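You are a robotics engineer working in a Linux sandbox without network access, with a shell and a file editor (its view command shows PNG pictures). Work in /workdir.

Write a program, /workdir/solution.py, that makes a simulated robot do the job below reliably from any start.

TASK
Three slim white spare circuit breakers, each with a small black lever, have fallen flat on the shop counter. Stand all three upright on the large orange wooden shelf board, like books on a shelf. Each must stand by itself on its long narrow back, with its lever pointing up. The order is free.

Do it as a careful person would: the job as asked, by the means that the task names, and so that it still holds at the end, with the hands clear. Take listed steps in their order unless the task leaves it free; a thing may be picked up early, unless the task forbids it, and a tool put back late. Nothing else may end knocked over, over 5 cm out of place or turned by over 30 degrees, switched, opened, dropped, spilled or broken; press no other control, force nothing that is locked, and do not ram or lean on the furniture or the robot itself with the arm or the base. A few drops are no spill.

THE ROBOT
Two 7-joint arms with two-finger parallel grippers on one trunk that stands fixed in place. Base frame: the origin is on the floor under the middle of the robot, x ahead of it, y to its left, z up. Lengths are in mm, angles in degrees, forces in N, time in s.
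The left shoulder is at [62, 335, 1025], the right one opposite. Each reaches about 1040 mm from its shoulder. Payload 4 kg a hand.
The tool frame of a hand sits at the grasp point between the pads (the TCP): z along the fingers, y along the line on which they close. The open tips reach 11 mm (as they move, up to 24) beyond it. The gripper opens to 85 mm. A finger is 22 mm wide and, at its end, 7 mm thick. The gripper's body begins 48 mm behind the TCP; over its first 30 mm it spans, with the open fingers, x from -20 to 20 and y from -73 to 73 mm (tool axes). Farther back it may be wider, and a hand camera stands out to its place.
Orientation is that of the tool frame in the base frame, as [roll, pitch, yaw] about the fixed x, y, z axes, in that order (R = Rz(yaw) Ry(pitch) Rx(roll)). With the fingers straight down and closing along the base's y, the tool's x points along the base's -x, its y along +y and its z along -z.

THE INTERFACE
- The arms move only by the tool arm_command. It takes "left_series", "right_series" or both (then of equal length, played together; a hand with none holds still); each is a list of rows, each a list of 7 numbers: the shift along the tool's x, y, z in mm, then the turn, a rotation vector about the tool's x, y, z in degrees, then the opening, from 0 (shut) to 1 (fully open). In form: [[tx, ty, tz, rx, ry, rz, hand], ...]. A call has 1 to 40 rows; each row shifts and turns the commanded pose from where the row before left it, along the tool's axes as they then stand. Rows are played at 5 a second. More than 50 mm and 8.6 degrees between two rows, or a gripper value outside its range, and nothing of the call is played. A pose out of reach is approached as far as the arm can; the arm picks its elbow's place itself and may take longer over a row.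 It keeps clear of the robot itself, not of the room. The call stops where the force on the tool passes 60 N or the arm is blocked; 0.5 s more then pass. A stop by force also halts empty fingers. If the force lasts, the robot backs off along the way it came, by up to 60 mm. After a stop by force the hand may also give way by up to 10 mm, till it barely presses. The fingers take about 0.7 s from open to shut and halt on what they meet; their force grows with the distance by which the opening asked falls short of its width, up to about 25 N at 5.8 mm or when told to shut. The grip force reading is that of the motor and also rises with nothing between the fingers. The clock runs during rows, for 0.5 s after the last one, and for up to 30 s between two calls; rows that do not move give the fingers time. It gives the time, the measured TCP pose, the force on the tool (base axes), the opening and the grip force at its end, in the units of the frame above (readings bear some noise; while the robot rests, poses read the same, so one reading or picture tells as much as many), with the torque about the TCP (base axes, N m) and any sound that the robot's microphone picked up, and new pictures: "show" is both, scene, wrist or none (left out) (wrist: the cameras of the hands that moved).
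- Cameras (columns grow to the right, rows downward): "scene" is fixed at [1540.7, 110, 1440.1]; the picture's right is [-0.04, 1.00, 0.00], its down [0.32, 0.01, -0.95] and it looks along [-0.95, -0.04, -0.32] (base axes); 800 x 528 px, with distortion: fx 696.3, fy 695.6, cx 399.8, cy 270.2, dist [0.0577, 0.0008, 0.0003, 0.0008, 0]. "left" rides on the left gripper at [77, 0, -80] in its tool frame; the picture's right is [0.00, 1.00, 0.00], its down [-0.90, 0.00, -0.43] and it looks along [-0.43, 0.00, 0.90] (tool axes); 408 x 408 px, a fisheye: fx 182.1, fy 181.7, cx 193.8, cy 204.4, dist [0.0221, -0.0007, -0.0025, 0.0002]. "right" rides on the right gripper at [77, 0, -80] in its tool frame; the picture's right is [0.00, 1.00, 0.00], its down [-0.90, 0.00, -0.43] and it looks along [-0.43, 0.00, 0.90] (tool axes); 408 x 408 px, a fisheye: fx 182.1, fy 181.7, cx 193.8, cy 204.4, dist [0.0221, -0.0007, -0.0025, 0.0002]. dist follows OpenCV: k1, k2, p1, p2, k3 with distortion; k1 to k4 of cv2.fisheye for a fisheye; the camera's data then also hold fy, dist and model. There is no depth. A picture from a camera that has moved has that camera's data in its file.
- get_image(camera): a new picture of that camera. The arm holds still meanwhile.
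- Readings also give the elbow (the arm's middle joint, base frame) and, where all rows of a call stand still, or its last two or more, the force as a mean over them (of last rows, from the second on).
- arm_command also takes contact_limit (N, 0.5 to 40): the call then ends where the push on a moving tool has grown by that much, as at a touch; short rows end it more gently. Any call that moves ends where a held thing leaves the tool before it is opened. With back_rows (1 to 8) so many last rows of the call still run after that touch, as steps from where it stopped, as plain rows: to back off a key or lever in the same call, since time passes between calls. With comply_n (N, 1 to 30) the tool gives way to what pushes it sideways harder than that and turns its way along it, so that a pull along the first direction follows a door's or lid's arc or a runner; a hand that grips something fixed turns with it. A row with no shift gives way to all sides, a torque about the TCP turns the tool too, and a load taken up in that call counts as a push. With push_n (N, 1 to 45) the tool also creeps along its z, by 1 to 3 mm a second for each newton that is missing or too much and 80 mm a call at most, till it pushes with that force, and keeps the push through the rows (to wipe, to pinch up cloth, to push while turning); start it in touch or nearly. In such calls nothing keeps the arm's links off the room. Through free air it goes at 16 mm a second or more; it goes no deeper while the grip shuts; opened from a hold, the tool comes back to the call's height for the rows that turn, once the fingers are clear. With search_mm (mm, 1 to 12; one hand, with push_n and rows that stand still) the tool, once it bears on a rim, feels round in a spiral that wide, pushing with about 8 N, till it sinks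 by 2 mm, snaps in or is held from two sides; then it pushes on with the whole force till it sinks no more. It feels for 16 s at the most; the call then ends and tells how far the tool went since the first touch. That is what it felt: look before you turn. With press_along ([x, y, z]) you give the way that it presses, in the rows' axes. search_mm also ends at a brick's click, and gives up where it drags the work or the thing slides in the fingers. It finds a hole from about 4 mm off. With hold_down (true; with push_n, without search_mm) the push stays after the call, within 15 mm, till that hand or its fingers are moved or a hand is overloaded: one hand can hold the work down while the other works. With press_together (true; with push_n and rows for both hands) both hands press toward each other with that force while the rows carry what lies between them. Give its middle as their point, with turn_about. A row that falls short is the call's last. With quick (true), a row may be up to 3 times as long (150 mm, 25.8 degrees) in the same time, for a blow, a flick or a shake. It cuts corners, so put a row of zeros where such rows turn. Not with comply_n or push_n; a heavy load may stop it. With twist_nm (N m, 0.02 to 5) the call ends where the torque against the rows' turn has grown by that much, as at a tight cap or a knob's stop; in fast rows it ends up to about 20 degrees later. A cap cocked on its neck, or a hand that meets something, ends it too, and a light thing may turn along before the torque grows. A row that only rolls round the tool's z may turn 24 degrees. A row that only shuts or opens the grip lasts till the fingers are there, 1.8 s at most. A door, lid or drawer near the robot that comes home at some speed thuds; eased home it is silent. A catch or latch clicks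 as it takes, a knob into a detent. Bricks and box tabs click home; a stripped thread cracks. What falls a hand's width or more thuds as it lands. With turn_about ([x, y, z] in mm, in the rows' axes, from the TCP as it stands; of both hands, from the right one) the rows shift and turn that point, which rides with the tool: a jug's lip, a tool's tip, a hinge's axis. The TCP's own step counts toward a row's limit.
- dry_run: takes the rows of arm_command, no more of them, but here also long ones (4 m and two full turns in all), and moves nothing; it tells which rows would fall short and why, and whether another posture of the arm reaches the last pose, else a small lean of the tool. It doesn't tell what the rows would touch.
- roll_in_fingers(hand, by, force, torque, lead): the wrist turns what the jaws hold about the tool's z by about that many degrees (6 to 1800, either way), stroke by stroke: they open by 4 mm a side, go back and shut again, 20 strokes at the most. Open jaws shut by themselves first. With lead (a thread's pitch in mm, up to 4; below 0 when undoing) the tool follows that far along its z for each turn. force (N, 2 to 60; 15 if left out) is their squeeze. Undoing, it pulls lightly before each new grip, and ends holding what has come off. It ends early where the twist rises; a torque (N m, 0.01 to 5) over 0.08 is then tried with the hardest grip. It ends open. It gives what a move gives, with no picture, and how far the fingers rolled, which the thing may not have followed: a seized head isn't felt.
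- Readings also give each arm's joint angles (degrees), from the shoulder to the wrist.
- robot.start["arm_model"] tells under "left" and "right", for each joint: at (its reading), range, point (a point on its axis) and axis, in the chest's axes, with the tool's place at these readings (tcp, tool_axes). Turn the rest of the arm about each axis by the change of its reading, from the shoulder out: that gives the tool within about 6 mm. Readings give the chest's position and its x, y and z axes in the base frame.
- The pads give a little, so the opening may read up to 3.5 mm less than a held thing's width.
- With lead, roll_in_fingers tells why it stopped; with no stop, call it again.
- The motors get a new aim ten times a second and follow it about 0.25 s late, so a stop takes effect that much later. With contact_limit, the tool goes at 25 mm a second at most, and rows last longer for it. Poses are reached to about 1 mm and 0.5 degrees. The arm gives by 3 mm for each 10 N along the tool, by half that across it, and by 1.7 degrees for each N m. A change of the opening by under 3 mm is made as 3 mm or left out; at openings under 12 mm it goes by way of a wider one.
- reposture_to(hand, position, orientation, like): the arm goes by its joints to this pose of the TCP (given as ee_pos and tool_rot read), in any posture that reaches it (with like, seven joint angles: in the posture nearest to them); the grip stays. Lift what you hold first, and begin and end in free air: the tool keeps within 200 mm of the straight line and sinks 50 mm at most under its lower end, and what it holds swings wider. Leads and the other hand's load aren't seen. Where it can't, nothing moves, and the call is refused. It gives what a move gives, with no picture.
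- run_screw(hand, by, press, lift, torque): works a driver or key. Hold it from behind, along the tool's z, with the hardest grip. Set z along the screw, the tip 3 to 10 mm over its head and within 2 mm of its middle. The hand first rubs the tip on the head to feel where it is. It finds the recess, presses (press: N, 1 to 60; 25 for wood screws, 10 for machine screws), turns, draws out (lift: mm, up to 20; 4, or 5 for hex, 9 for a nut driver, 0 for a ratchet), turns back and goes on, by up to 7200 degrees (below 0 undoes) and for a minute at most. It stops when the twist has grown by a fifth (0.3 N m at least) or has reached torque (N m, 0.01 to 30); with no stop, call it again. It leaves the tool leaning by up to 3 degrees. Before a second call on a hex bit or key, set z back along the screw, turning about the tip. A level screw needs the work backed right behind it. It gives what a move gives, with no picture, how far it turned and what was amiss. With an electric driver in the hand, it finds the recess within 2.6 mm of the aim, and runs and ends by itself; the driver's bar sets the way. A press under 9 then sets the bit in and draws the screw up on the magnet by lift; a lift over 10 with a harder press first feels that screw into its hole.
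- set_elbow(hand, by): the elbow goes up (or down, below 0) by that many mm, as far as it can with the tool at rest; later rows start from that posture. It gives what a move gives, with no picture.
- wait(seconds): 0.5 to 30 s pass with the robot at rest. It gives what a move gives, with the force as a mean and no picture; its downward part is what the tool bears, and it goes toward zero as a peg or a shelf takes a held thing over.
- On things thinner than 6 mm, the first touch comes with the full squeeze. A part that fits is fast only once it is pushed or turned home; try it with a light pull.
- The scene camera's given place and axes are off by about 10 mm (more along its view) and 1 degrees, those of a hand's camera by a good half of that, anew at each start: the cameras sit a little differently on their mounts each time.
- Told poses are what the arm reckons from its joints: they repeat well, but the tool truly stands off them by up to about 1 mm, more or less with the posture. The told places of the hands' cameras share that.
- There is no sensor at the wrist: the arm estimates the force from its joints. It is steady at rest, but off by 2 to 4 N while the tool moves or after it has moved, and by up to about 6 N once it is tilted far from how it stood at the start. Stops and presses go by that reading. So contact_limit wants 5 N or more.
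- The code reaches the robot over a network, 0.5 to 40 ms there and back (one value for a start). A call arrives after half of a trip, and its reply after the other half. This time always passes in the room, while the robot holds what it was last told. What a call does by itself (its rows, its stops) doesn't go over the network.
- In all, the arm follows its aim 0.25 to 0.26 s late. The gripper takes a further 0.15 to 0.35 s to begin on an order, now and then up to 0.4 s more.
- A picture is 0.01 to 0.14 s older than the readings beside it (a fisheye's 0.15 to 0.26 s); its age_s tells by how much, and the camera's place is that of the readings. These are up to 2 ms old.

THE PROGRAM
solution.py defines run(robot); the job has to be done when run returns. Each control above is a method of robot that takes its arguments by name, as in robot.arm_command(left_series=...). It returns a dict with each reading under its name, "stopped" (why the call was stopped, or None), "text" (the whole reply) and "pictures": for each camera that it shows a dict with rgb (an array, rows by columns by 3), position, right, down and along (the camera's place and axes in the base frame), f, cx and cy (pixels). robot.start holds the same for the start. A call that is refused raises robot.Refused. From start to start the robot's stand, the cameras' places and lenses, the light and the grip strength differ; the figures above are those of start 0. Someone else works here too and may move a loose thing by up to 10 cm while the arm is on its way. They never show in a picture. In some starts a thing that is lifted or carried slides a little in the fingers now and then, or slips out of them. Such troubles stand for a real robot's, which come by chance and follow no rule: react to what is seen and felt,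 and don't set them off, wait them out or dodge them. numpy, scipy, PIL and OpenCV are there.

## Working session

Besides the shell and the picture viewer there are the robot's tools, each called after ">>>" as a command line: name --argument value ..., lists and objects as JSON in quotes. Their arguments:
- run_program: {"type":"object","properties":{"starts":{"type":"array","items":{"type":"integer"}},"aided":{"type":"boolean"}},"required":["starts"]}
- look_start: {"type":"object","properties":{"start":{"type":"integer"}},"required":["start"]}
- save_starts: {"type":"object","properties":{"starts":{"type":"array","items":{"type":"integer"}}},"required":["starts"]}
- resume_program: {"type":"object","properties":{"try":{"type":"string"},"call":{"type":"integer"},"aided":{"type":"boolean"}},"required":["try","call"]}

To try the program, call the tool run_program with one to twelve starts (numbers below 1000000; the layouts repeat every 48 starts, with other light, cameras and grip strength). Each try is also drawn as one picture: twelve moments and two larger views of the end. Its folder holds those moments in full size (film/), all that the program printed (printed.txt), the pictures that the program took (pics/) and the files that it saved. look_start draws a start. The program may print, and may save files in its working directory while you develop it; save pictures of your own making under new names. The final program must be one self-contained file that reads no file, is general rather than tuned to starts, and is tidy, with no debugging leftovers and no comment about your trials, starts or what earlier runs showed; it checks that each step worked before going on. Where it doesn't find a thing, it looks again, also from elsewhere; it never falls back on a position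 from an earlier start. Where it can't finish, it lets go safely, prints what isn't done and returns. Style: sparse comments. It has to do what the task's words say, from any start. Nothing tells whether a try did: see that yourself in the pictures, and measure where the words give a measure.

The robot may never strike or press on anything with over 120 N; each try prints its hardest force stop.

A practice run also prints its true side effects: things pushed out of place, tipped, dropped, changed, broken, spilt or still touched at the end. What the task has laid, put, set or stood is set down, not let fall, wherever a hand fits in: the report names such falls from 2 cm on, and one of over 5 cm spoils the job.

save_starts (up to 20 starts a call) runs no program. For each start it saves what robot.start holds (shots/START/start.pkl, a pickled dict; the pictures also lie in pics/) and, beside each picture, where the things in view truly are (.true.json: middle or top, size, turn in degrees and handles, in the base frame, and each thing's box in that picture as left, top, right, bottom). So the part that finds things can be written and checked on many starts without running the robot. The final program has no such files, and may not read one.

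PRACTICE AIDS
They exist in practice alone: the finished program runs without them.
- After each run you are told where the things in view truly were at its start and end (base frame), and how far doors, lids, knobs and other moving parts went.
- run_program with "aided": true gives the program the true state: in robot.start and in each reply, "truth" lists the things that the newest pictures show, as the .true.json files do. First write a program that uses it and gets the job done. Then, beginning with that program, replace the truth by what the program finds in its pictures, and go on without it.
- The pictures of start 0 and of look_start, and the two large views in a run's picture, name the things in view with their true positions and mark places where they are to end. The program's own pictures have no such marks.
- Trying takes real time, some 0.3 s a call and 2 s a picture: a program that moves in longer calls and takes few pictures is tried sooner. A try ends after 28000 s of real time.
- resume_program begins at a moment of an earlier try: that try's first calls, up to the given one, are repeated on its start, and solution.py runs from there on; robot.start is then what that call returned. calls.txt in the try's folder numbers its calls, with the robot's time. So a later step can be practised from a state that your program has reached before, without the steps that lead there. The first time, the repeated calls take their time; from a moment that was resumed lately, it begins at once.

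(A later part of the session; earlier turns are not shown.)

```bash
cd /workdir && cat dev/build.sh && wc -l dev/p*.py && cat dev/p1_geometry.py dev/p2_vision.py
```

```text
#!/bin/bash
cd /workdir; cat dev/p1_geometry.py dev/p2_vision.py dev/p3_scene.py dev/p4_arm.py dev/p5_plan.py dev/p6_job.py "$@" > solution.py
  134 dev/p1_geometry.py
  189 dev/p2_vision.py
  301 dev/p3_scene.py
  111 dev/p4_arm.py
  217 dev/p5_plan.py
  220 dev/p6_job.py
   92 dev/prototype.py
 1264 total
"""Stand three circuit breakers upright, side by side, on the shelf board.

Lengths are in mm, angles in degrees, poses are 4x4 matrices in the base frame.
"""
import collections
import functools
import itertools

import cv2
import numpy as np
from scipy import ndimage
from scipy.spatial.transform import Rotation

UP = np.array([0.0, 0.0, 1.0])
COUNT = 3

# Breaker frame: origin in the middle of its back, x along it, y across it, z towards the lever.
BREAKER = np.array([[[-40, -9, 0], [40, 9, 45]],
                    [[-22, -9, 45], [22, 9, 65]],
                    [[-9.5, -5.5, 65], [-2.5, 5.5, 71]]], float)
MIDDLE = np.array([0.0, 0.0, 30.0])

OPEN = 85.0
DOWN = np.diag([1.0, -1.0, -1.0])


def frame(rotation=np.eye(3), origin=(0, 0, 0)):
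    pose = np.eye(4)
    pose[:3, :3], pose[:3, 3] = rotation, origin
    return pose


def frames(rotations, origins):
    poses = np.zeros(np.broadcast_shapes(np.shape(rotations)[:-2], np.shape(origins)[:-1]) + (4, 4))
    poses[..., :3, :3], poses[..., :3, 3], poses[..., 3, 3] = rotations, origins, 1
    return poses


def turn(axis, degrees):
    return Rotation.from_euler(axis, degrees, degrees=True).as_matrix()


def shifted(pose, by):
    return frames(pose[..., :3, :3], pose[..., :3, 3] + by)


def apply(poses, points):
    origins = poses[..., :3, 3]
    return points @ poses[..., :3, :3].swapaxes(-1, -2) + (origins if np.ndim(points) == 1 else origins[..., None, :])


def nudge(vector):
    return frame(Rotation.from_rotvec(vector[3:], degrees=True).as_matrix(), vector[:3])


def unit(vectors):
    return vectors / (np.linalg.norm(vectors, axis=-1, keepdims=True) + 1e-12)


def angle(a, b):
    return np.degrees(np.arccos(np.clip(unit(a) @ unit(b), -1, 1)))


def middle(pose):
    return apply(pose, MIDDLE)


def corners(boxes):
    return np.array([corner for box in boxes for corner in itertools.product(*np.transpose(box))])


def surface(boxes, step):
    """Points all over the faces of the boxes."""
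    points = []
    for low, high in boxes:
        ticks = [np.linspace(a, b, int(np.ceil((b - a) / step)) + 1) for a, b in zip(low, high)]
        grid = np.stack(np.meshgrid(*ticks), -1).reshape(-1, 3)
        points.append(grid[((grid == low) | (grid == high)).any(1)])
    return np.vstack(points)


def inside(points, boxes, margin=0.0):
    points = points[..., None, :]
    return ((points > boxes[:, 0] - margin) & (points < boxes[:, 1] + margin)).all(-1).any(-1)


def entry(eye, rays, boxes):
    """How many ray lengths from the eye each ray first meets one of the boxes."""
    rays = np.where(np.abs(rays) < 1e-9, 1e-9, rays)
    first = np.inf
    for low, high in boxes:
        a, b = (low - eye) / rays, (high - eye) / rays
        enter, leave = np.minimum(a, b).max(-1), np.maximum(a, b).min(-1)
        first = np.where((enter < leave) & (leave > 0), np.minimum(first, enter), first)
    return first


CORNERS = corners(BREAKER)


def bottom(pose):
    return apply(pose, CORNERS)[:, 2].min()


def resting(rotations, at, level):
    """Poses of a breaker with its middle over `at` and its lowest corner on `level`."""
    poses = frames(rotations, np.asarray(at)[..., :2] @ np.eye(2, 3) - rotations @ MIDDLE)
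    poses[..., 2, 3] = level - (rotations[..., 2, :] @ CORNERS.T).min(-1)
    return poses


def finger_tip(opening):
    """How far the finger tips reach beyond the TCP; the fingers swing on links."""
    return 11 + 0.95 * (np.sqrt(57.2 ** 2 - (opening / 2 - 4.9) ** 2) - 43.1)


def finger_boxes(opening):
    half, tip = opening / 2, finger_tip(opening)
    one = np.array([[[-11, half, tip - 38], [11, half + 7, tip]],
                    [[-9, half + 7, tip - 40], [9, half + 14, tip - 6]],
                    [[-20, half, tip - 56], [20, half + 31, tip - 37]],
                    [[-20, half / 2 + 3, -85], [20, half + 31, tip - 56]]])
    other = one.copy()
    other[:, :, 1] = -one[:, ::-1, 1]
    return np.vstack([one, other, [[[-20, -30, -85], [20, 30, -50]]]])


@functools.cache
def hand_points(opening):
    wrist = [[[-46, -34, -260], [46, 34, -82]], [[-34, -46, -260], [34, 46, -82]]]
    cameras = [[[45, -16, -112], [93, 16, -72]], [[35, -45, -152], [90, 45, -125]]]
    return np.vstack([surface(finger_boxes(opening), 11), surface(np.array(wrist + cameras, float), 24)])


def breaker_edges():
    """Samples on the breaker's edges: point, the normals of both faces there, and whether it is white."""
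    samples = []
    for part, (low, high) in enumerate(BREAKER):
        for axis in range(3):
            i, j = [k for k in range(3) if k != axis]
            count = max(2, int((high[axis] - low[axis]) / 4.4))
            for si, sj, t in itertools.product((-1, 1), (-1, 1), (np.arange(count) + 0.5) / count):
                a, b = si * np.eye(3)[i], sj * np.eye(3)[j]
                point = (low + high) / 2 + (a + b) * ((high - low) / 2 - 0.2)
                point[axis] = low[axis] + t * (high[axis] - low[axis])
                if not inside(point, np.delete(BREAKER, part, 0), 0.5):
                    samples.append((point, a, b, part < 2))
    return [np.array(column) for column in zip(*samples)]


def finger_edges():
    """Samples on the open fingers: point, edge direction and the way to the brighter side."""
    x, y, z = np.eye(3)
    samples = []
    for side in (-1, 1):
        samples += [([-10.2, 42.6 * side, t], z, -x) for t in np.linspace(-22, 4, 8)]
        samples += [([t, 42.6 * side, 9.3], x, z) for t in np.linspace(-8, 7, 5)]
        samples += [([11, t * side, 7.1], y, z) for t in (43.5, 45, 46.5)]
        for hole, t in itertools.product(([17.1, 31.0, -58.0], [17.1, 25.2, -64.9]), np.arange(6) * np.pi / 3):
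            out = y * np.cos(t) + z * np.sin(t)
            samples.append((np.multiply(hole, [1, side, 1]) + 0.95 * out, np.cross(x, out), out))
    return [np.array(column, float) for column in zip(*samples)]


EDGE_POINTS, EDGE_A, EDGE_B, EDGE_WHITE = breaker_edges()
CORE = BREAKER + [[0.6], [-0.6]]
SIDE_POINTS = np.array([(x, y, z) for x in range(-32, 33, 8) for y in (-9, 9) for z in range(8, 38, 7)], float)


def lookup(image, pixels):
    pixels = np.asarray(pixels, np.float32)
    maps = pixels.reshape(-1, pixels.shape[-2], 2)
    return cv2.remap(image, maps, None, cv2.INTER_LINEAR).reshape(pixels.shape[:-1] + image.shape[2:])


def edge_match(direction, normal, outline=True):
    """How well the picture's slope suits an edge; an outline should be brighter on the side of its normal."""
    along = (direction * normal).sum(-1)
    across = np.abs(direction[..., 0] * normal[..., 1] - direction[..., 1] * normal[..., 0])
    return np.maximum(along, -along * np.where(outline, 0.6, 1)) - across


class View:
    """One picture of a hand's fisheye camera."""

    def __init__(self, picture, tool, mount, opening):
        self.picture, self.tool = picture, tool
        self.camera = tool @ mount
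        self.eye = self.camera[:3, 3]
        self.focal, self.centre = np.array([picture["f"], picture["fy"]]), np.array([picture["cx"], picture["cy"]])
        self.rgb = picture["rgb"].astype(np.float32)
        # Without red, white stands out against the orange board as well.
        grey = cv2.GaussianBlur(self.rgb[..., 1:].mean(2), (0, 0), 0.8)
        self.grey = grey / np.percentile(grey[60:260, 60:340], 75)
        self.slope = np.dstack(np.gradient(self.grey)[::-1]) / 0.012
        self.direction = self.slope / (np.linalg.norm(self.slope, axis=2, keepdims=True) + 1)
        self.depth = self.finger_depth(mount, opening)

    def bend(self, theta):
        return theta * np.polyval([*self.picture["dist"][::-1], 1], np.minimum(theta, 1.4) ** 2)

    def finger_depth(self, mount, opening):
        """How far each pixel sees before it meets the hand; nowhere beyond the lens's rim."""
        flat = (np.dstack(np.indices(self.grey.shape)[::-1]) - self.centre) / self.focal
        bent, thetas = np.linalg.norm(flat, axis=2), np.linspace(0, 1.4, 50)
        theta = np.interp(bent, self.bend(thetas), thetas)[..., None]
        rays = np.dstack([unit(flat) * np.sin(theta), np.cos(theta)]) @ mount[:3, :3].T
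        depth = np.minimum(entry(mount[:3, 3], rays, finger_boxes(opening)), 9999) * (bent < 1.07)
        return cv2.erode(depth.astype(np.float32), np.ones((3, 3)))

    def project(self, points):
        local = (points - self.eye) @ self.camera[:3, :3]
        radius = np.hypot(local[..., 0], local[..., 1]) + 1e-9
        bent = self.bend(np.arctan2(radius, local[..., 2]))
        return local[..., :2] * (bent / radius)[..., None] * self.focal + self.centre

    def sees(self, points, others=()):
        columns, rows = np.moveaxis(np.clip(self.project(points) + 0.5, 0, len(self.depth) - 1).astype(int), -1, 0)
        seen = np.linalg.norm(points - self.eye, axis=-1) < self.depth[rows, columns]
        for pose in others:
            rays = (points - self.eye) @ pose[:3, :3]
            seen &= entry(apply(np.linalg.inv(pose), self.eye), rays, BREAKER) > 0.995
        return seen

    def normals(self, points, along, brighter):
        """Pixels of edge samples, the picture's normals there towards the brighter side, and pixels per mm."""
        pixels = self.project(points)
        tangent = (self.project(points + 0.1 * along) - pixels) * 10
        normal = unit(tangent[..., ::-1] * [-1, 1])
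        side = ((self.project(points + 0.1 * brighter) - pixels) * normal).sum(-1, keepdims=True)
        return pixels, normal * np.where(side < 0, -1, 1), np.linalg.norm(tangent, axis=-1)

    def outlines(self, poses, others=()):
        """For poses of a breaker: edge points, pixels, normals, weights (0 if unseen), and outline or crease."""
        to_world = poses[..., :3, :3].swapaxes(-1, -2)
        eye = (self.eye - poses[..., None, :3, 3]) @ poses[..., :3, :3]
        sight = unit(eye - EDGE_POINTS)
        see_a, see_b = (sight * EDGE_A).sum(-1) > 0.1, (sight * EDGE_B).sum(-1) > 0.1
        inward = np.where(see_a[..., None], -EDGE_B, -EDGE_A) * np.where(EDGE_WHITE, 1, -1)[:, None]
        points = apply(poses, EDGE_POINTS)
        seen = (see_a | see_b) & (entry(eye, EDGE_POINTS - eye, CORE) > 0.995) & self.sees(points, others)
        pixels, normal, scale = self.normals(points, np.cross(EDGE_A, EDGE_B) @ to_world, inward @ to_world)
        outline = see_a != see_b
        return points, pixels, normal, seen * scale * np.where(outline, 1.0, 0.6 * EDGE_WHITE), outline

    def support(self, poses, others=()):
        """For poses of a breaker: how much of its edges the picture bears out, and how much it should show."""
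        _, pixels, normal, weight, outline = self.outlines(poses, others)
        best = np.zeros(weight.shape)
        for step in (-0.7, 0, 0.7):
            best = np.maximum(best, edge_match(lookup(self.direction, pixels + step * normal), normal, outline))
        return np.array([(best * weight).sum(-1), weight.sum(-1)])

    def offsets(self, pixels, normal, outline, span):
        """How far along its normal the picture's edge lies from each sample, and how clear that edge is."""
        steps = np.arange(-span, span + 0.01, 0.2)
        slope = (lookup(self.slope, pixels[:, None] + steps[:, None] * normal[:, None]) * normal[:, None]).sum(-1)
        slope = np.maximum(slope, -slope * np.where(outline, 0.3, 1)[:, None])
        peak = np.zeros(slope.shape, bool)
        peak[:, 1:-1] = (slope[:, 1:-1] >= slope[:, :-2]) & (slope[:, 1:-1] >= slope[:, 2:])
        strength = peak * slope / (slope + 2)
        pick = (strength * np.exp(-0.5 * (steps / span) ** 2)).argmax(1)
        return steps[pick], strength[np.arange(len(pick)), pick]


def fit(views, edges, pose, axes, sigma, spans):
    """Moves a model onto the edges in the views; sigma tells how freely it shifts along and turns about the axes."""
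    change, back, sigma = np.zeros(6), np.linalg.inv(axes), np.maximum(sigma, 1e-4)
    for span in spans:
        moved = axes @ nudge(change) @ back
        probes = np.array([axes @ nudge(change + 0.05 * e) @ back @ np.linalg.inv(moved) for e in np.eye(6)])
        parts = []
        for view in views:
            columns = edges(view, moved @ pose)
            points, pixels, normal, weight, outline = [column[columns[3] > 0] for column in columns]
            if len(points) >= 8:
                miss, strength = view.offsets(pixels, normal, outline, span)
                jacobian = ((view.project(apply(probes, points)) - pixels) * normal).sum(-1).T / 0.05
                parts.append((miss, strength * weight / weight.mean(), jacobian))
        if not parts:
            break
        miss, trust, jacobian = map(np.concatenate, zip(*parts))
        step = np.zeros(6)
        for _ in range(5):
            weight = 4 * trust / (1 + ((miss - jacobian @ step) / (0.2 + 0.2 * span)) ** 2)
            step = np.linalg.solve(jacobian.T @ (weight[:, None] * jacobian) + np.diag(sigma ** -2.0),
                                   jacobian.T @ (weight * miss) - change / sigma ** 2)
        change += step
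    return axes @ nudge(change) @ back @ pose


def fit_breaker(views, pose, sigma, others=(), axes=None, spans=(4, 3, 2, 1.5)):
    axes = frame(origin=middle(pose)) if axes is None else axes
    return fit(views, lambda view, at: view.outlines(at, others), pose, axes, sigma, spans)


def agreement(views, poses, others=()):
    """How well the pictures bear out each pose of a breaker, from 0 to 1."""
    found, expected = sum(view.support(poses, others) for view in views)
    return found / (expected + 1)


def calibrate(pictures, told):
    """The camera's true pose in the tool frame, from the open fingers in its own pictures."""
    view = View(dict(pictures[0], rgb=np.mean([p["rgb"] for p in pictures], 0)), np.eye(4), told, OPEN)
    points, along, brighter = finger_edges()
    every = np.ones(len(points))

    def edges(_, at):
        moved = apply(at, points)
        return (moved, *view.normals(moved, along, brighter)[:2], every, every > 0)

    def score(at):
        _, pixels, normal, _, _ = edges(view, at)
        return (lookup(view.direction, pixels) * normal).sum(-1).mean(-1)

    across = np.arange(-16.8, 17, 1.4)
    shifts = frames(np.eye(3), list(itertools.product(across, across, np.arange(-28, 28.1, 1.4))))
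    fits = np.array([fit([view], edges, shift, told, [8, 8, 8, 0.8, 0.8, 0.8], (3, 3, 2, 2, 1.5, 1))
                     for shift in shifts[np.argsort(-score(shifts))[:8]]])
    return np.linalg.inv(fits[score(fits).argmax()]) @ told
```

```bash
cd /workdir && cat dev/p3_scene.py dev/p4_arm.py
```

```text
CELL = 3.0
GRID = np.dstack(np.meshgrid(np.arange(330, 1110, CELL), np.arange(-720, 720, CELL), indexing="ij"))


def plane(level):
    return np.dstack([GRID, np.full(GRID.shape[:2], level)])


def cells(points):
    index = np.clip((points[..., :2] - GRID[0, 0]) / CELL + 0.5, 0, np.subtract(GRID.shape[:2], 1)).astype(int)
    return index[..., 0], index[..., 1]


def disc(radius):
    return cv2.getStructuringElement(cv2.MORPH_ELLIPSE, (2 * int(round(radius / CELL)) + 1,) * 2)


def largest_patch(mask):
    labels, count = ndimage.label(mask)
    return labels == np.bincount(labels.ravel(), minlength=2)[1:].argmax() + 1


def hull(points):
    outline = cv2.convexHull(np.column_stack(cells(points)[::-1]).astype(np.int32))
    return cv2.fillConvexPoly(np.zeros(GRID.shape[:2], np.uint8), outline, 1) > 0


def edges_at(view, image, level):
    """The slope's direction in the image, laid out on the map at this height."""
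    points = plane(level)
    slope = np.dstack(np.gradient(cv2.GaussianBlur(lookup(image, view.project(points)), (0, 0), 1)))
    return slope / (np.linalg.norm(slope, axis=2, keepdims=True) + 0.01) * view.sees(points)[..., None]


def find_level(views, images, region, levels):
    """The height at which the views' images agree best about what lies in the region."""
    scores = []
    for level in levels:
        fields = [edges_at(view, image, level)[region] for view, image in zip(views, images)]
        scores.append(sum((a * b).sum() / np.sqrt((a * a).sum() * (b * b).sum() + 1)
                          for a, b in itertools.combinations(fields, 2)))
    return levels[np.argmax(scores)]


def orange_patch(views, level):
    points, votes, vetoes = plane(level), False, False
    for view in views:
        red, green, blue = np.moveaxis(lookup(view.rgb, view.project(points)), -1, 0)
        orange = (red > 35) & (blue < 0.6 * red) & (blue < 0.75 * green) & (green > 0.5 * red) & (green < 0.88 * red)
        seen = view.sees(points)
        votes, vetoes = votes | (seen & orange), vetoes | (seen & ~orange)
    return largest_patch(ndimage.binary_opening(votes & ~vetoes, disc(9)))


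def board_level(views, counter):
    near = ndimage.binary_dilation(orange_patch(views, counter + 25), disc(6), iterations=4)
    warmth = [(view.rgb[..., 0] - view.rgb[..., 2]) / (view.rgb[..., ::2].sum(2) + 20) for view in views]
    level = find_level(views, warmth, near, counter + np.arange(6, 80, 4.0))
    return find_level(views, [view.grey for view in views], near, level + np.arange(-3, 7.1))


def find_board(views, level, shoulder):
    """The board's top: a pose in its middle with x along it, away from the shoulder, and its half length and width."""
    patch = orange_patch(views, level)
    if patch.sum() * CELL ** 2 < 150 * 200:
        return None
    centre, size, heading = cv2.minAreaRect(GRID[patch].astype(np.float32))
    if patch.sum() * CELL ** 2 < 0.65 * size[0] * size[1]:
        return None
    heading += 90 * (size[1] > size[0])
    heading += 180 * (turn("z", heading)[:2, 0] @ (centre - shoulder[:2]) < 0)
    return frame(turn("z", heading), [*centre, level]), np.sort(size)[::-1] / 2


def counter_level(views, below):
    """Roughly the counter's height, from what lies on it ahead of the robot."""
    ahead = (np.abs(GRID - [690, 0]) < [210, 400]).all(2)
    board = ndimage.binary_dilation(orange_patch(views, below - 160), disc(6), iterations=6)
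    return find_level(views, [view.grey for view in views], ahead & ~board, below - np.arange(60, 330, 6.0))


def beyond_edge(views, level):
    """The cells between the robot and the counter's near edge, the longest straight line across its front."""
    fields, best = np.array([edges_at(view, view.grey, level) for view in views]), (0, GRID[..., 0] < 0)
    for heading in np.arange(-15, 15.1, 0.5):
        normal = turn("z", heading)[:2, 0]
        line = (GRID @ normal / CELL).astype(int)
        votes = np.bincount(line.ravel(), edge_match(fields, normal, False).sum(0).ravel())[:int(650 / CELL)]
        best = max(best, (votes.max(), line <= votes.argmax() + 2), key=lambda found: found[0])
    return best[1]


def clutter_in(view, level, breakers):
    """Which cells the view shows, and which of them hold something other than the counter's even grey."""
    points = plane(level)
    pixels, seen = view.project(points), view.sees(points)
    rgb = lookup(cv2.GaussianBlur(view.rgb, (0, 0), 0.8), pixels) + 4
    tint = np.log(rgb[..., ::2] / rgb[..., 1:2])
    tinted = np.linalg.norm(tint - np.median(tint[seen], 0), axis=2) > 0.16
    grey = lookup(view.grey, pixels)
    around = ndimage.median_filter(np.where(seen, grey, np.median(grey[seen]))[::3, ::3], 17)
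    stark = np.abs(np.log((grey + 0.01) / cv2.resize(around + 0.01, grey.shape[::-1]))) > 0.45
    busy = cv2.blur(np.minimum(lookup(np.linalg.norm(view.slope, axis=2), pixels), 3), (7, 7)) > 1.7
    hidden = ~view.sees(points, breakers) & seen
    apart = ~ndimage.binary_dilation(hidden, disc(6), iterations=3)
    busy = ndimage.binary_erosion(ndimage.binary_closing(busy & apart, disc(9)), disc(6))
    return seen & ~hidden, tinted | (stark & apart) | busy


class Ground:
    """The counter, the board and the loose things around them, as a map of heights."""

    def __init__(self, counter, off, board, half):
        self.counter, self.off, self.board, self.half = counter, off, board, half
        self.seen = np.zeros(GRID.shape[:2], bool)
        self.things = self.seen.copy()

    def inset(self, points):
        """How far the points lie within the board's outline."""
        return (self.half - np.abs(apply(np.linalg.inv(self.board), points)[..., :2])).min(-1)

    def level(self, points):
        return np.where(self.inset(points) > 0, self.board[2, 3], self.counter)

    def update(self, views, breakers):
        points = plane(self.counter)
        nearest = np.full(GRID.shape[:2], 640.0)
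        for view in views:
            seen, things = clutter_in(view, self.counter, breakers)
            distance = np.linalg.norm(points - view.eye, axis=2)
            use = seen & (distance < nearest) & ~(self.seen & (distance > 500))
            self.things[use], nearest[use] = things[use], distance[use]
        self.seen |= nearest < 640
        things = ndimage.binary_fill_holes(self.things & ~self.off & (self.inset(points) < -12))
        for pose in breakers:
            things &= ~hull(apply(pose, CORNERS))
        labels, count = ndimage.label(things)
        things &= (np.bincount(labels.ravel()) > 14)[labels]
        # One view gives no height, so a thing is taken to be taller the broader it is.
        depth = ndimage.distance_transform_edt(things) * CELL
        self.clutter = 8.0 * things
        for radius, height in ((12, 32), (42, 70), (60, 140)):
            if depth.max() > radius:
                self.clutter[things & (ndimage.distance_transform_edt(depth <= radius) * CELL < radius + 12)] = height

    def relief(self, breakers, clutter=True):
        heights = np.where(self.inset(plane(0)) > -CELL, self.board[2, 3], self.counter + self.clutter * clutter)
        for pose in breakers:
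            points = apply(pose, FINE_SURFACE)
            np.maximum.at(heights, cells(points), points[:, 2])
        return ndimage.grey_dilation(heights, footprint=disc(CELL))


FINE_SURFACE = surface(BREAKER, 1.5)
SIDEWAYS = turn("x", 90)
OTHER_WAY = frame(turn("z", 180))


def all_round(rotations, step, span=360):
    yaws = turn("z", np.arange(0, span, step)[:, None])
    return (yaws[:, None] @ np.reshape(rotations, (-1, 3, 3))).reshape(-1, 3, 3)


FLAT = all_round(SIDEWAYS, 10)
STEADY = np.vstack([FLAT, all_round(np.eye(3), 10, 180), all_round(turn("y", 90), 10)])
LEANING = all_round(turn("xy", [(a, 0) for a in (-62, -40, -20, 20, 40, 62)] + [(0, b) for b in (-40, -20, 20, 40)]
                         + list(itertools.product((-20, 20), repeat=2))) @ SIDEWAYS, 12)


def candidates(view, rotations, spots):
    """The best matching pose of a breaker round each spot, with its score."""
    ways = np.arange(16) * np.pi / 8
    response = np.array([cv2.dilate(edge_match(view.direction, normal), np.ones((3, 3))) * (view.depth > 999)
                         for normal in np.column_stack([np.cos(ways), np.sin(ways)])], np.float32)
    shifts = np.array(list(itertools.product(np.arange(-30, 31, 4.0), repeat=2))) @ np.eye(2, 3)
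    strides = np.array([1, response.shape[2]])
    found = []
    for spot in spots:
        poses = resting(rotations, spot, spot[2])
        _, pixels, normal, weight, _ = view.outlines(poses)
        way = np.round(np.arctan2(normal[..., 1], normal[..., 0]) * 8 / np.pi).astype(int) % 16
        index = way * response[0].size + pixels.round().astype(int) @ strides
        centre = spot + 15 * UP
        offsets = (view.project(centre + shifts) - view.project(centre)).round().astype(int) @ strides
        scores = np.array([w[w > 0] @ response.take(i[w > 0, None] + offsets, mode="clip") / (w.sum() + 4)
                           for w, i in zip(weight, index)])
        for best in np.argsort(-scores.max(1))[:2]:
            found.append((scores[best].max(), shifted(poses[best], shifts[scores[best].argmax()])))
    return found


def lean(pose):
    return np.degrees(np.arccos(min(np.abs(pose[2, :3]).max(), 1)))


def plumbed(pose):
    """The pose turned about its middle till its most upright axis is plumb."""
    axis = np.abs(pose[2, :3]).argmax()
    swing = unit(np.cross(pose[:3, axis] * np.sign(pose[2, axis]), UP)) * lean(pose)
    about = frame(origin=middle(pose))
    return about @ nudge(np.r_[0, 0, 0, swing]) @ np.linalg.inv(about) @ pose


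def lever_shade(views, pose):
    points = apply(pose, np.array([(x, y, 69.0) for x in (-8, -6, -4) for y in (-3, 0, 3)]))
    return sum(lookup(view.grey, view.project(points)).mean() * view.sees(points).all()
               / np.linalg.norm(points[0] - view.eye) ** 2 for view in views)


def refine(views, pose, others, slack=8):
    """Fits a breaker near the pose: steady on one of its faces, unless the pictures show that it leans."""
    steady = fit_breaker(views, plumbed(pose), [slack, slack, 5, 0, 0, 8], others)
    leaning = fit_breaker(views, pose if lean(pose) > 1 else steady, [slack, slack, 5, 8, 8, 8], others)
    gain = agreement(views, leaning, others) - agreement(views, steady, others)
    best = leaning if gain > 0.03 and lean(leaning) > 4 else steady
    return min((best, best @ OTHER_WAY), key=lambda way: lever_shade(views, way))


def looks_white(views, pose, others):
    """Whether the broad sides that are in view are smooth, light and of little colour."""
    good = []
    for view in views:
        eye = apply(np.linalg.inv(pose), view.eye)
        points = apply(pose, SIDE_POINTS[unit(eye - SIDE_POINTS)[:, 1] * SIDE_POINTS[:, 1] > 9 * 0.35])
        points = points[view.sees(points, others)]
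        if len(points) > 5:
            pixels = view.project(points)
            red, _, blue = lookup(view.rgb, pixels).T
            smooth = np.linalg.norm(lookup(view.slope, pixels), axis=1) < 1.8
            good += list(smooth & (blue > 0.55 * red) & (lookup(view.grey, pixels) > 0.35))
    return not good or np.mean(good) > 0.7


def overlap(a, b):
    return inside(apply(np.linalg.inv(a) @ b, FINE_SURFACE[::7]), BREAKER, -4).mean() > 0.02


def credit(views, pose, others):
    """The views' agreement with the pose, allowing each camera a small error of aim; 0 if it is hardly in view."""
    aims = np.array(list(itertools.product((-0.006, 0, 0.006), repeat=2)))
    totals = np.zeros(2)
    for view in views:
        shifts = aims @ view.camera[:3, :2].T * np.linalg.norm(middle(pose) - view.eye)
        found, expected = view.support(shifted(pose, shifts), others)
        best = (found / (expected + 1)).argmax()
        totals += np.array([found[best], expected[best]]) * expected[best]
    return totals[0] / (totals[1] + 60) * looks_white(views, pose, others)


def best_three(views, pool):
    found, scores = [], []
    while pool and len(found) < COUNT:
        marks = [credit(views, pose, found) - 0.02 * (lean(pose) > 1) for pose in pool]
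        if max(marks) < 0.48:
            break
        found.append(pool[np.argmax(marks)])
        scores.append(max(marks))
        pool = [pose for pose in pool if not overlap(pose, found[-1])]
    return found, scores


def find_breakers(views, ground, expected):
    """Looks for the breakers where they are expected, then all over, and at last leaning on something too."""
    def plausible(pose):
        centre = middle(pose)
        gap = bottom(pose) - np.array([ground.level(centre), ground.counter])
        return gap[0] < 26 and gap[1] > -12 and not ground.off[cells(centre)]

    spots = plane(0)[10::20, 10::20][~ground.off[10::20, 10::20]]
    spots[:, 2] = ground.level(spots)
    pool = [refine(views, pose, [other for other in expected if other is not pose]) for pose in expected]
    found, scores = best_three(views, list(filter(plausible, pool)))
    for rotations in (STEADY, LEANING):
        sure = [pose for pose, score in zip(found, scores) if score > 0.6]
        if len(sure) == COUNT:
            break
        guesses = [guess for view in views for guess in candidates(
            view, rotations, spots[view.sees(spots) & (np.linalg.norm(spots - view.eye, axis=1) < 500)])]
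        guesses = [pose for _, pose in sorted(guesses, key=lambda guess: -guess[0])[:300]
                   if not any(overlap(pose, other) for other in sure)]
        pool += [refine(views, pose, sure) for pose in guesses[:70]]
        found, scores = best_three(views, list(filter(plausible, pool)))
    return found


def find_in_hand(view, held):
    """Where the breaker sits in the tool frame after any slide or turn between the pads; None if it doesn't show."""
    slides = np.arange(-15, 15.1, 1.5)
    changes = np.array([(x, 0, z, 0, a, 0) for x in slides for z in slides[::2] for a in np.arange(-36, 37, 3.0)])
    pads = view.tool @ frame(origin=[0, 0, 12])
    moves = frames(turn("y", changes[:, 4:5]), changes[:, :3])
    poses = pads @ moves @ np.linalg.inv(pads) @ view.tool @ held
    doubt = np.linalg.norm(changes / [300, 1, 300, 1, 600, 1], axis=1)
    found, expected = view.support(poses)
    best = np.argsort(doubt - found / (expected + 20))[:12]
    fits = np.array([fit_breaker([view], poses[i], [2, 1, 2, 0, 3, 0], axes=pads, spans=(3, 2, 1.5)) for i in best])
    found, expected = view.support(fits)
    scores = found / (expected + 20) - doubt[best]
    return np.linalg.inv(view.tool) @ fits[scores.argmax()] if scores.max() > 0.35 else None


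def pointing(heading, tilt):
    """Tool orientation that leans from straight down towards the heading, with the camera on top."""
    return turn("z", heading) @ turn("y", -tilt) @ DOWN


def heading_of(vectors):
    return np.degrees(np.arctan2(vectors[..., 1], vectors[..., 0]))


def wrapped(degrees):
    return (degrees + 180) % 360 - 180


def turn_between(a, b):
    return np.degrees(Rotation.from_matrix(a[:3, :3].T @ b[:3, :3]).magnitude())


class Arm:
    def __init__(self, robot, side):
        self.robot, self.side = robot, side
        start, model = robot.start, robot.start["arm_model"][side]
        joints = np.array([model["point"][i] for i in (1, 3, 5)] + [model["tcp"]], float)
        self.shoulder = joints[0] @ np.array(start["chest axes"]) + start["chest position"]
        self.upper, self.fore, self.hand = np.linalg.norm(np.diff(joints, axis=0), axis=1)
        self.outward = np.sign(self.shoulder[1])
        self.opening = OPEN
        self.read(start)
        picture = start["pictures"][side]
        camera = frame(np.column_stack([picture[key] for key in ("right", "down", "along")]), picture["position"])
        self.mount = np.linalg.inv(self.pose) @ frame(Rotation.from_matrix(camera[:3, :3]).as_matrix(), camera[:3, 3])

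    def read(self, reply):
        rotation = turn("xyz", reply[f"{self.side}_tool_rot"])
        self.pose = self.aim = frame(rotation, reply[f"{self.side}_ee_pos"])
        self.width, self.joints = reply[f"{self.side}_grip_width"], np.array(reply[f"{self.side}_joint angles"])

    def look(self):
        picture = self.robot.get_image(camera=self.side)["pictures"][self.side]
        return View(picture, self.pose, self.mount, self.width)

    def split(self, tools):
        """Orientation as a lean from straight down (x, y) and a twist, counted the way that the wrist can roll."""
        x, z = tools[..., :3, 0], tools[..., :3, 2]
        lean = unit(np.cross(z, UP))[..., :2] * np.degrees(np.arccos(np.clip(-z[..., 2:], -1, 1)))
        ahead = heading_of(tools[..., :3, 3] - self.hand * z - self.shoulder)
        twist = heading_of(x + z * x[..., 2:] / (1 - z[..., 2:] + 1e-9))
        return np.concatenate([lean, (ahead + wrapped(twist - ahead))[..., None]], -1)

    def blend(self, a, b, shares):
        shares = np.asarray(shares, float)[:, None]
        parts = self.split(a) * (1 - shares) + self.split(b) * shares
        lean = Rotation.from_rotvec(parts * [1, 1, 0], degrees=True).as_matrix()
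        return frames(lean @ turn("z", parts[:, 2:]) @ DOWN, a[:3, 3] * (1 - shares) + b[:3, 3] * shares)

    def between(self, a, b, mm, degrees):
        steps = max(np.linalg.norm(b[:3, 3] - a[:3, 3]) / mm, np.linalg.norm(self.split(b) - self.split(a)) / degrees)
        return self.blend(a, b, np.linspace(0, 1, int(steps) + 2)[1:])

    def strain(self, tools):
        """How awkward the poses are with the elbow up; infinite if out of reach."""
        z = tools[..., :3, 2]
        wrist = tools[..., :3, 3] - self.hand * z - self.shoulder
        span, way = np.linalg.norm(wrist, axis=-1), unit(wrist)
        along = (self.upper ** 2 - self.fore ** 2 + span ** 2) / (2 * span)
        rise = np.sqrt(np.maximum(self.upper ** 2 - along ** 2, 0))
        elbow = along[..., None] * way + rise[..., None] * unit(UP - way * way[..., 2:])
        bend = np.degrees(np.arccos(np.clip((unit(wrist - elbow) * z).sum(-1), -1, 1)))
        twist = np.abs(self.split(tools)[..., 2] - heading_of(wrist))
        spare = self.upper + self.fore - span
        across = -self.outward * (wrist[..., 1] + self.shoulder[1])
        excess = [(70 - spare) / 60, (bend - 90) / 20, (twist - 90) / 60, (420 - span) / 100, across / 120,
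                  (z[..., 2] + 0.48) / 0.2]
        cost = sum(np.maximum(part, 0) ** 2 for part in excess)
        return np.where((spare > 14) & (bend < 112) & (twist < 160) & (span > 300) & (across < 220), cost, np.inf)

    def rows(self, poses):
        steps = np.linalg.inv([self.aim, *poses[:-1]]) @ np.array(poses)
        turns = Rotation.from_matrix(steps[:, :3, :3]).as_rotvec(degrees=True)
        return np.column_stack([steps[:, :3, 3], turns, np.full(len(steps), self.opening / OPEN)]).round(3).tolist()

    def can_follow(self, poses):
        picks = np.unique(np.linspace(0, len(poses) - 1, 40).round().astype(int))
        reply = self.robot.dry_run(**{f"{self.side}_series": self.rows([poses[i] for i in picks])})
        return not any("would fall short" in key for key in reply)

    def move(self, goals, mm=30, degrees=7, **options):
        """Goes through the goals and comes to rest; returns why it was stopped, if it was."""
        poses = [self.aim]
        for goal in np.reshape(goals, (-1, 4, 4)):
            poses += list(self.between(poses[-1], goal, mm, degrees))
        rows = self.rows(poses[1:] + poses[-1:] * 2)
        for first in range(0, len(rows), 40):
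            reply = self.robot.arm_command(**{f"{self.side}_series": rows[first:first + 40]}, **options)
            self.read(reply)
            if reply["stopped"]:
                return reply["stopped"]
        if options:
            # The hand may be pressing on something, so its aim can lie beyond where it is.
            self.aim = poses[-1]
        return None

    def is_at(self, goal):
        return np.linalg.norm(self.pose[:3, 3] - goal[:3, 3]) < 4 and turn_between(self.pose, goal) < 3

    def set_fingers(self, opening):
        if np.linalg.norm(self.aim[:3, 3] - self.pose[:3, 3]) > 1.5:
            self.move(self.pose)
        self.opening = opening
        self.move(self.aim)
```

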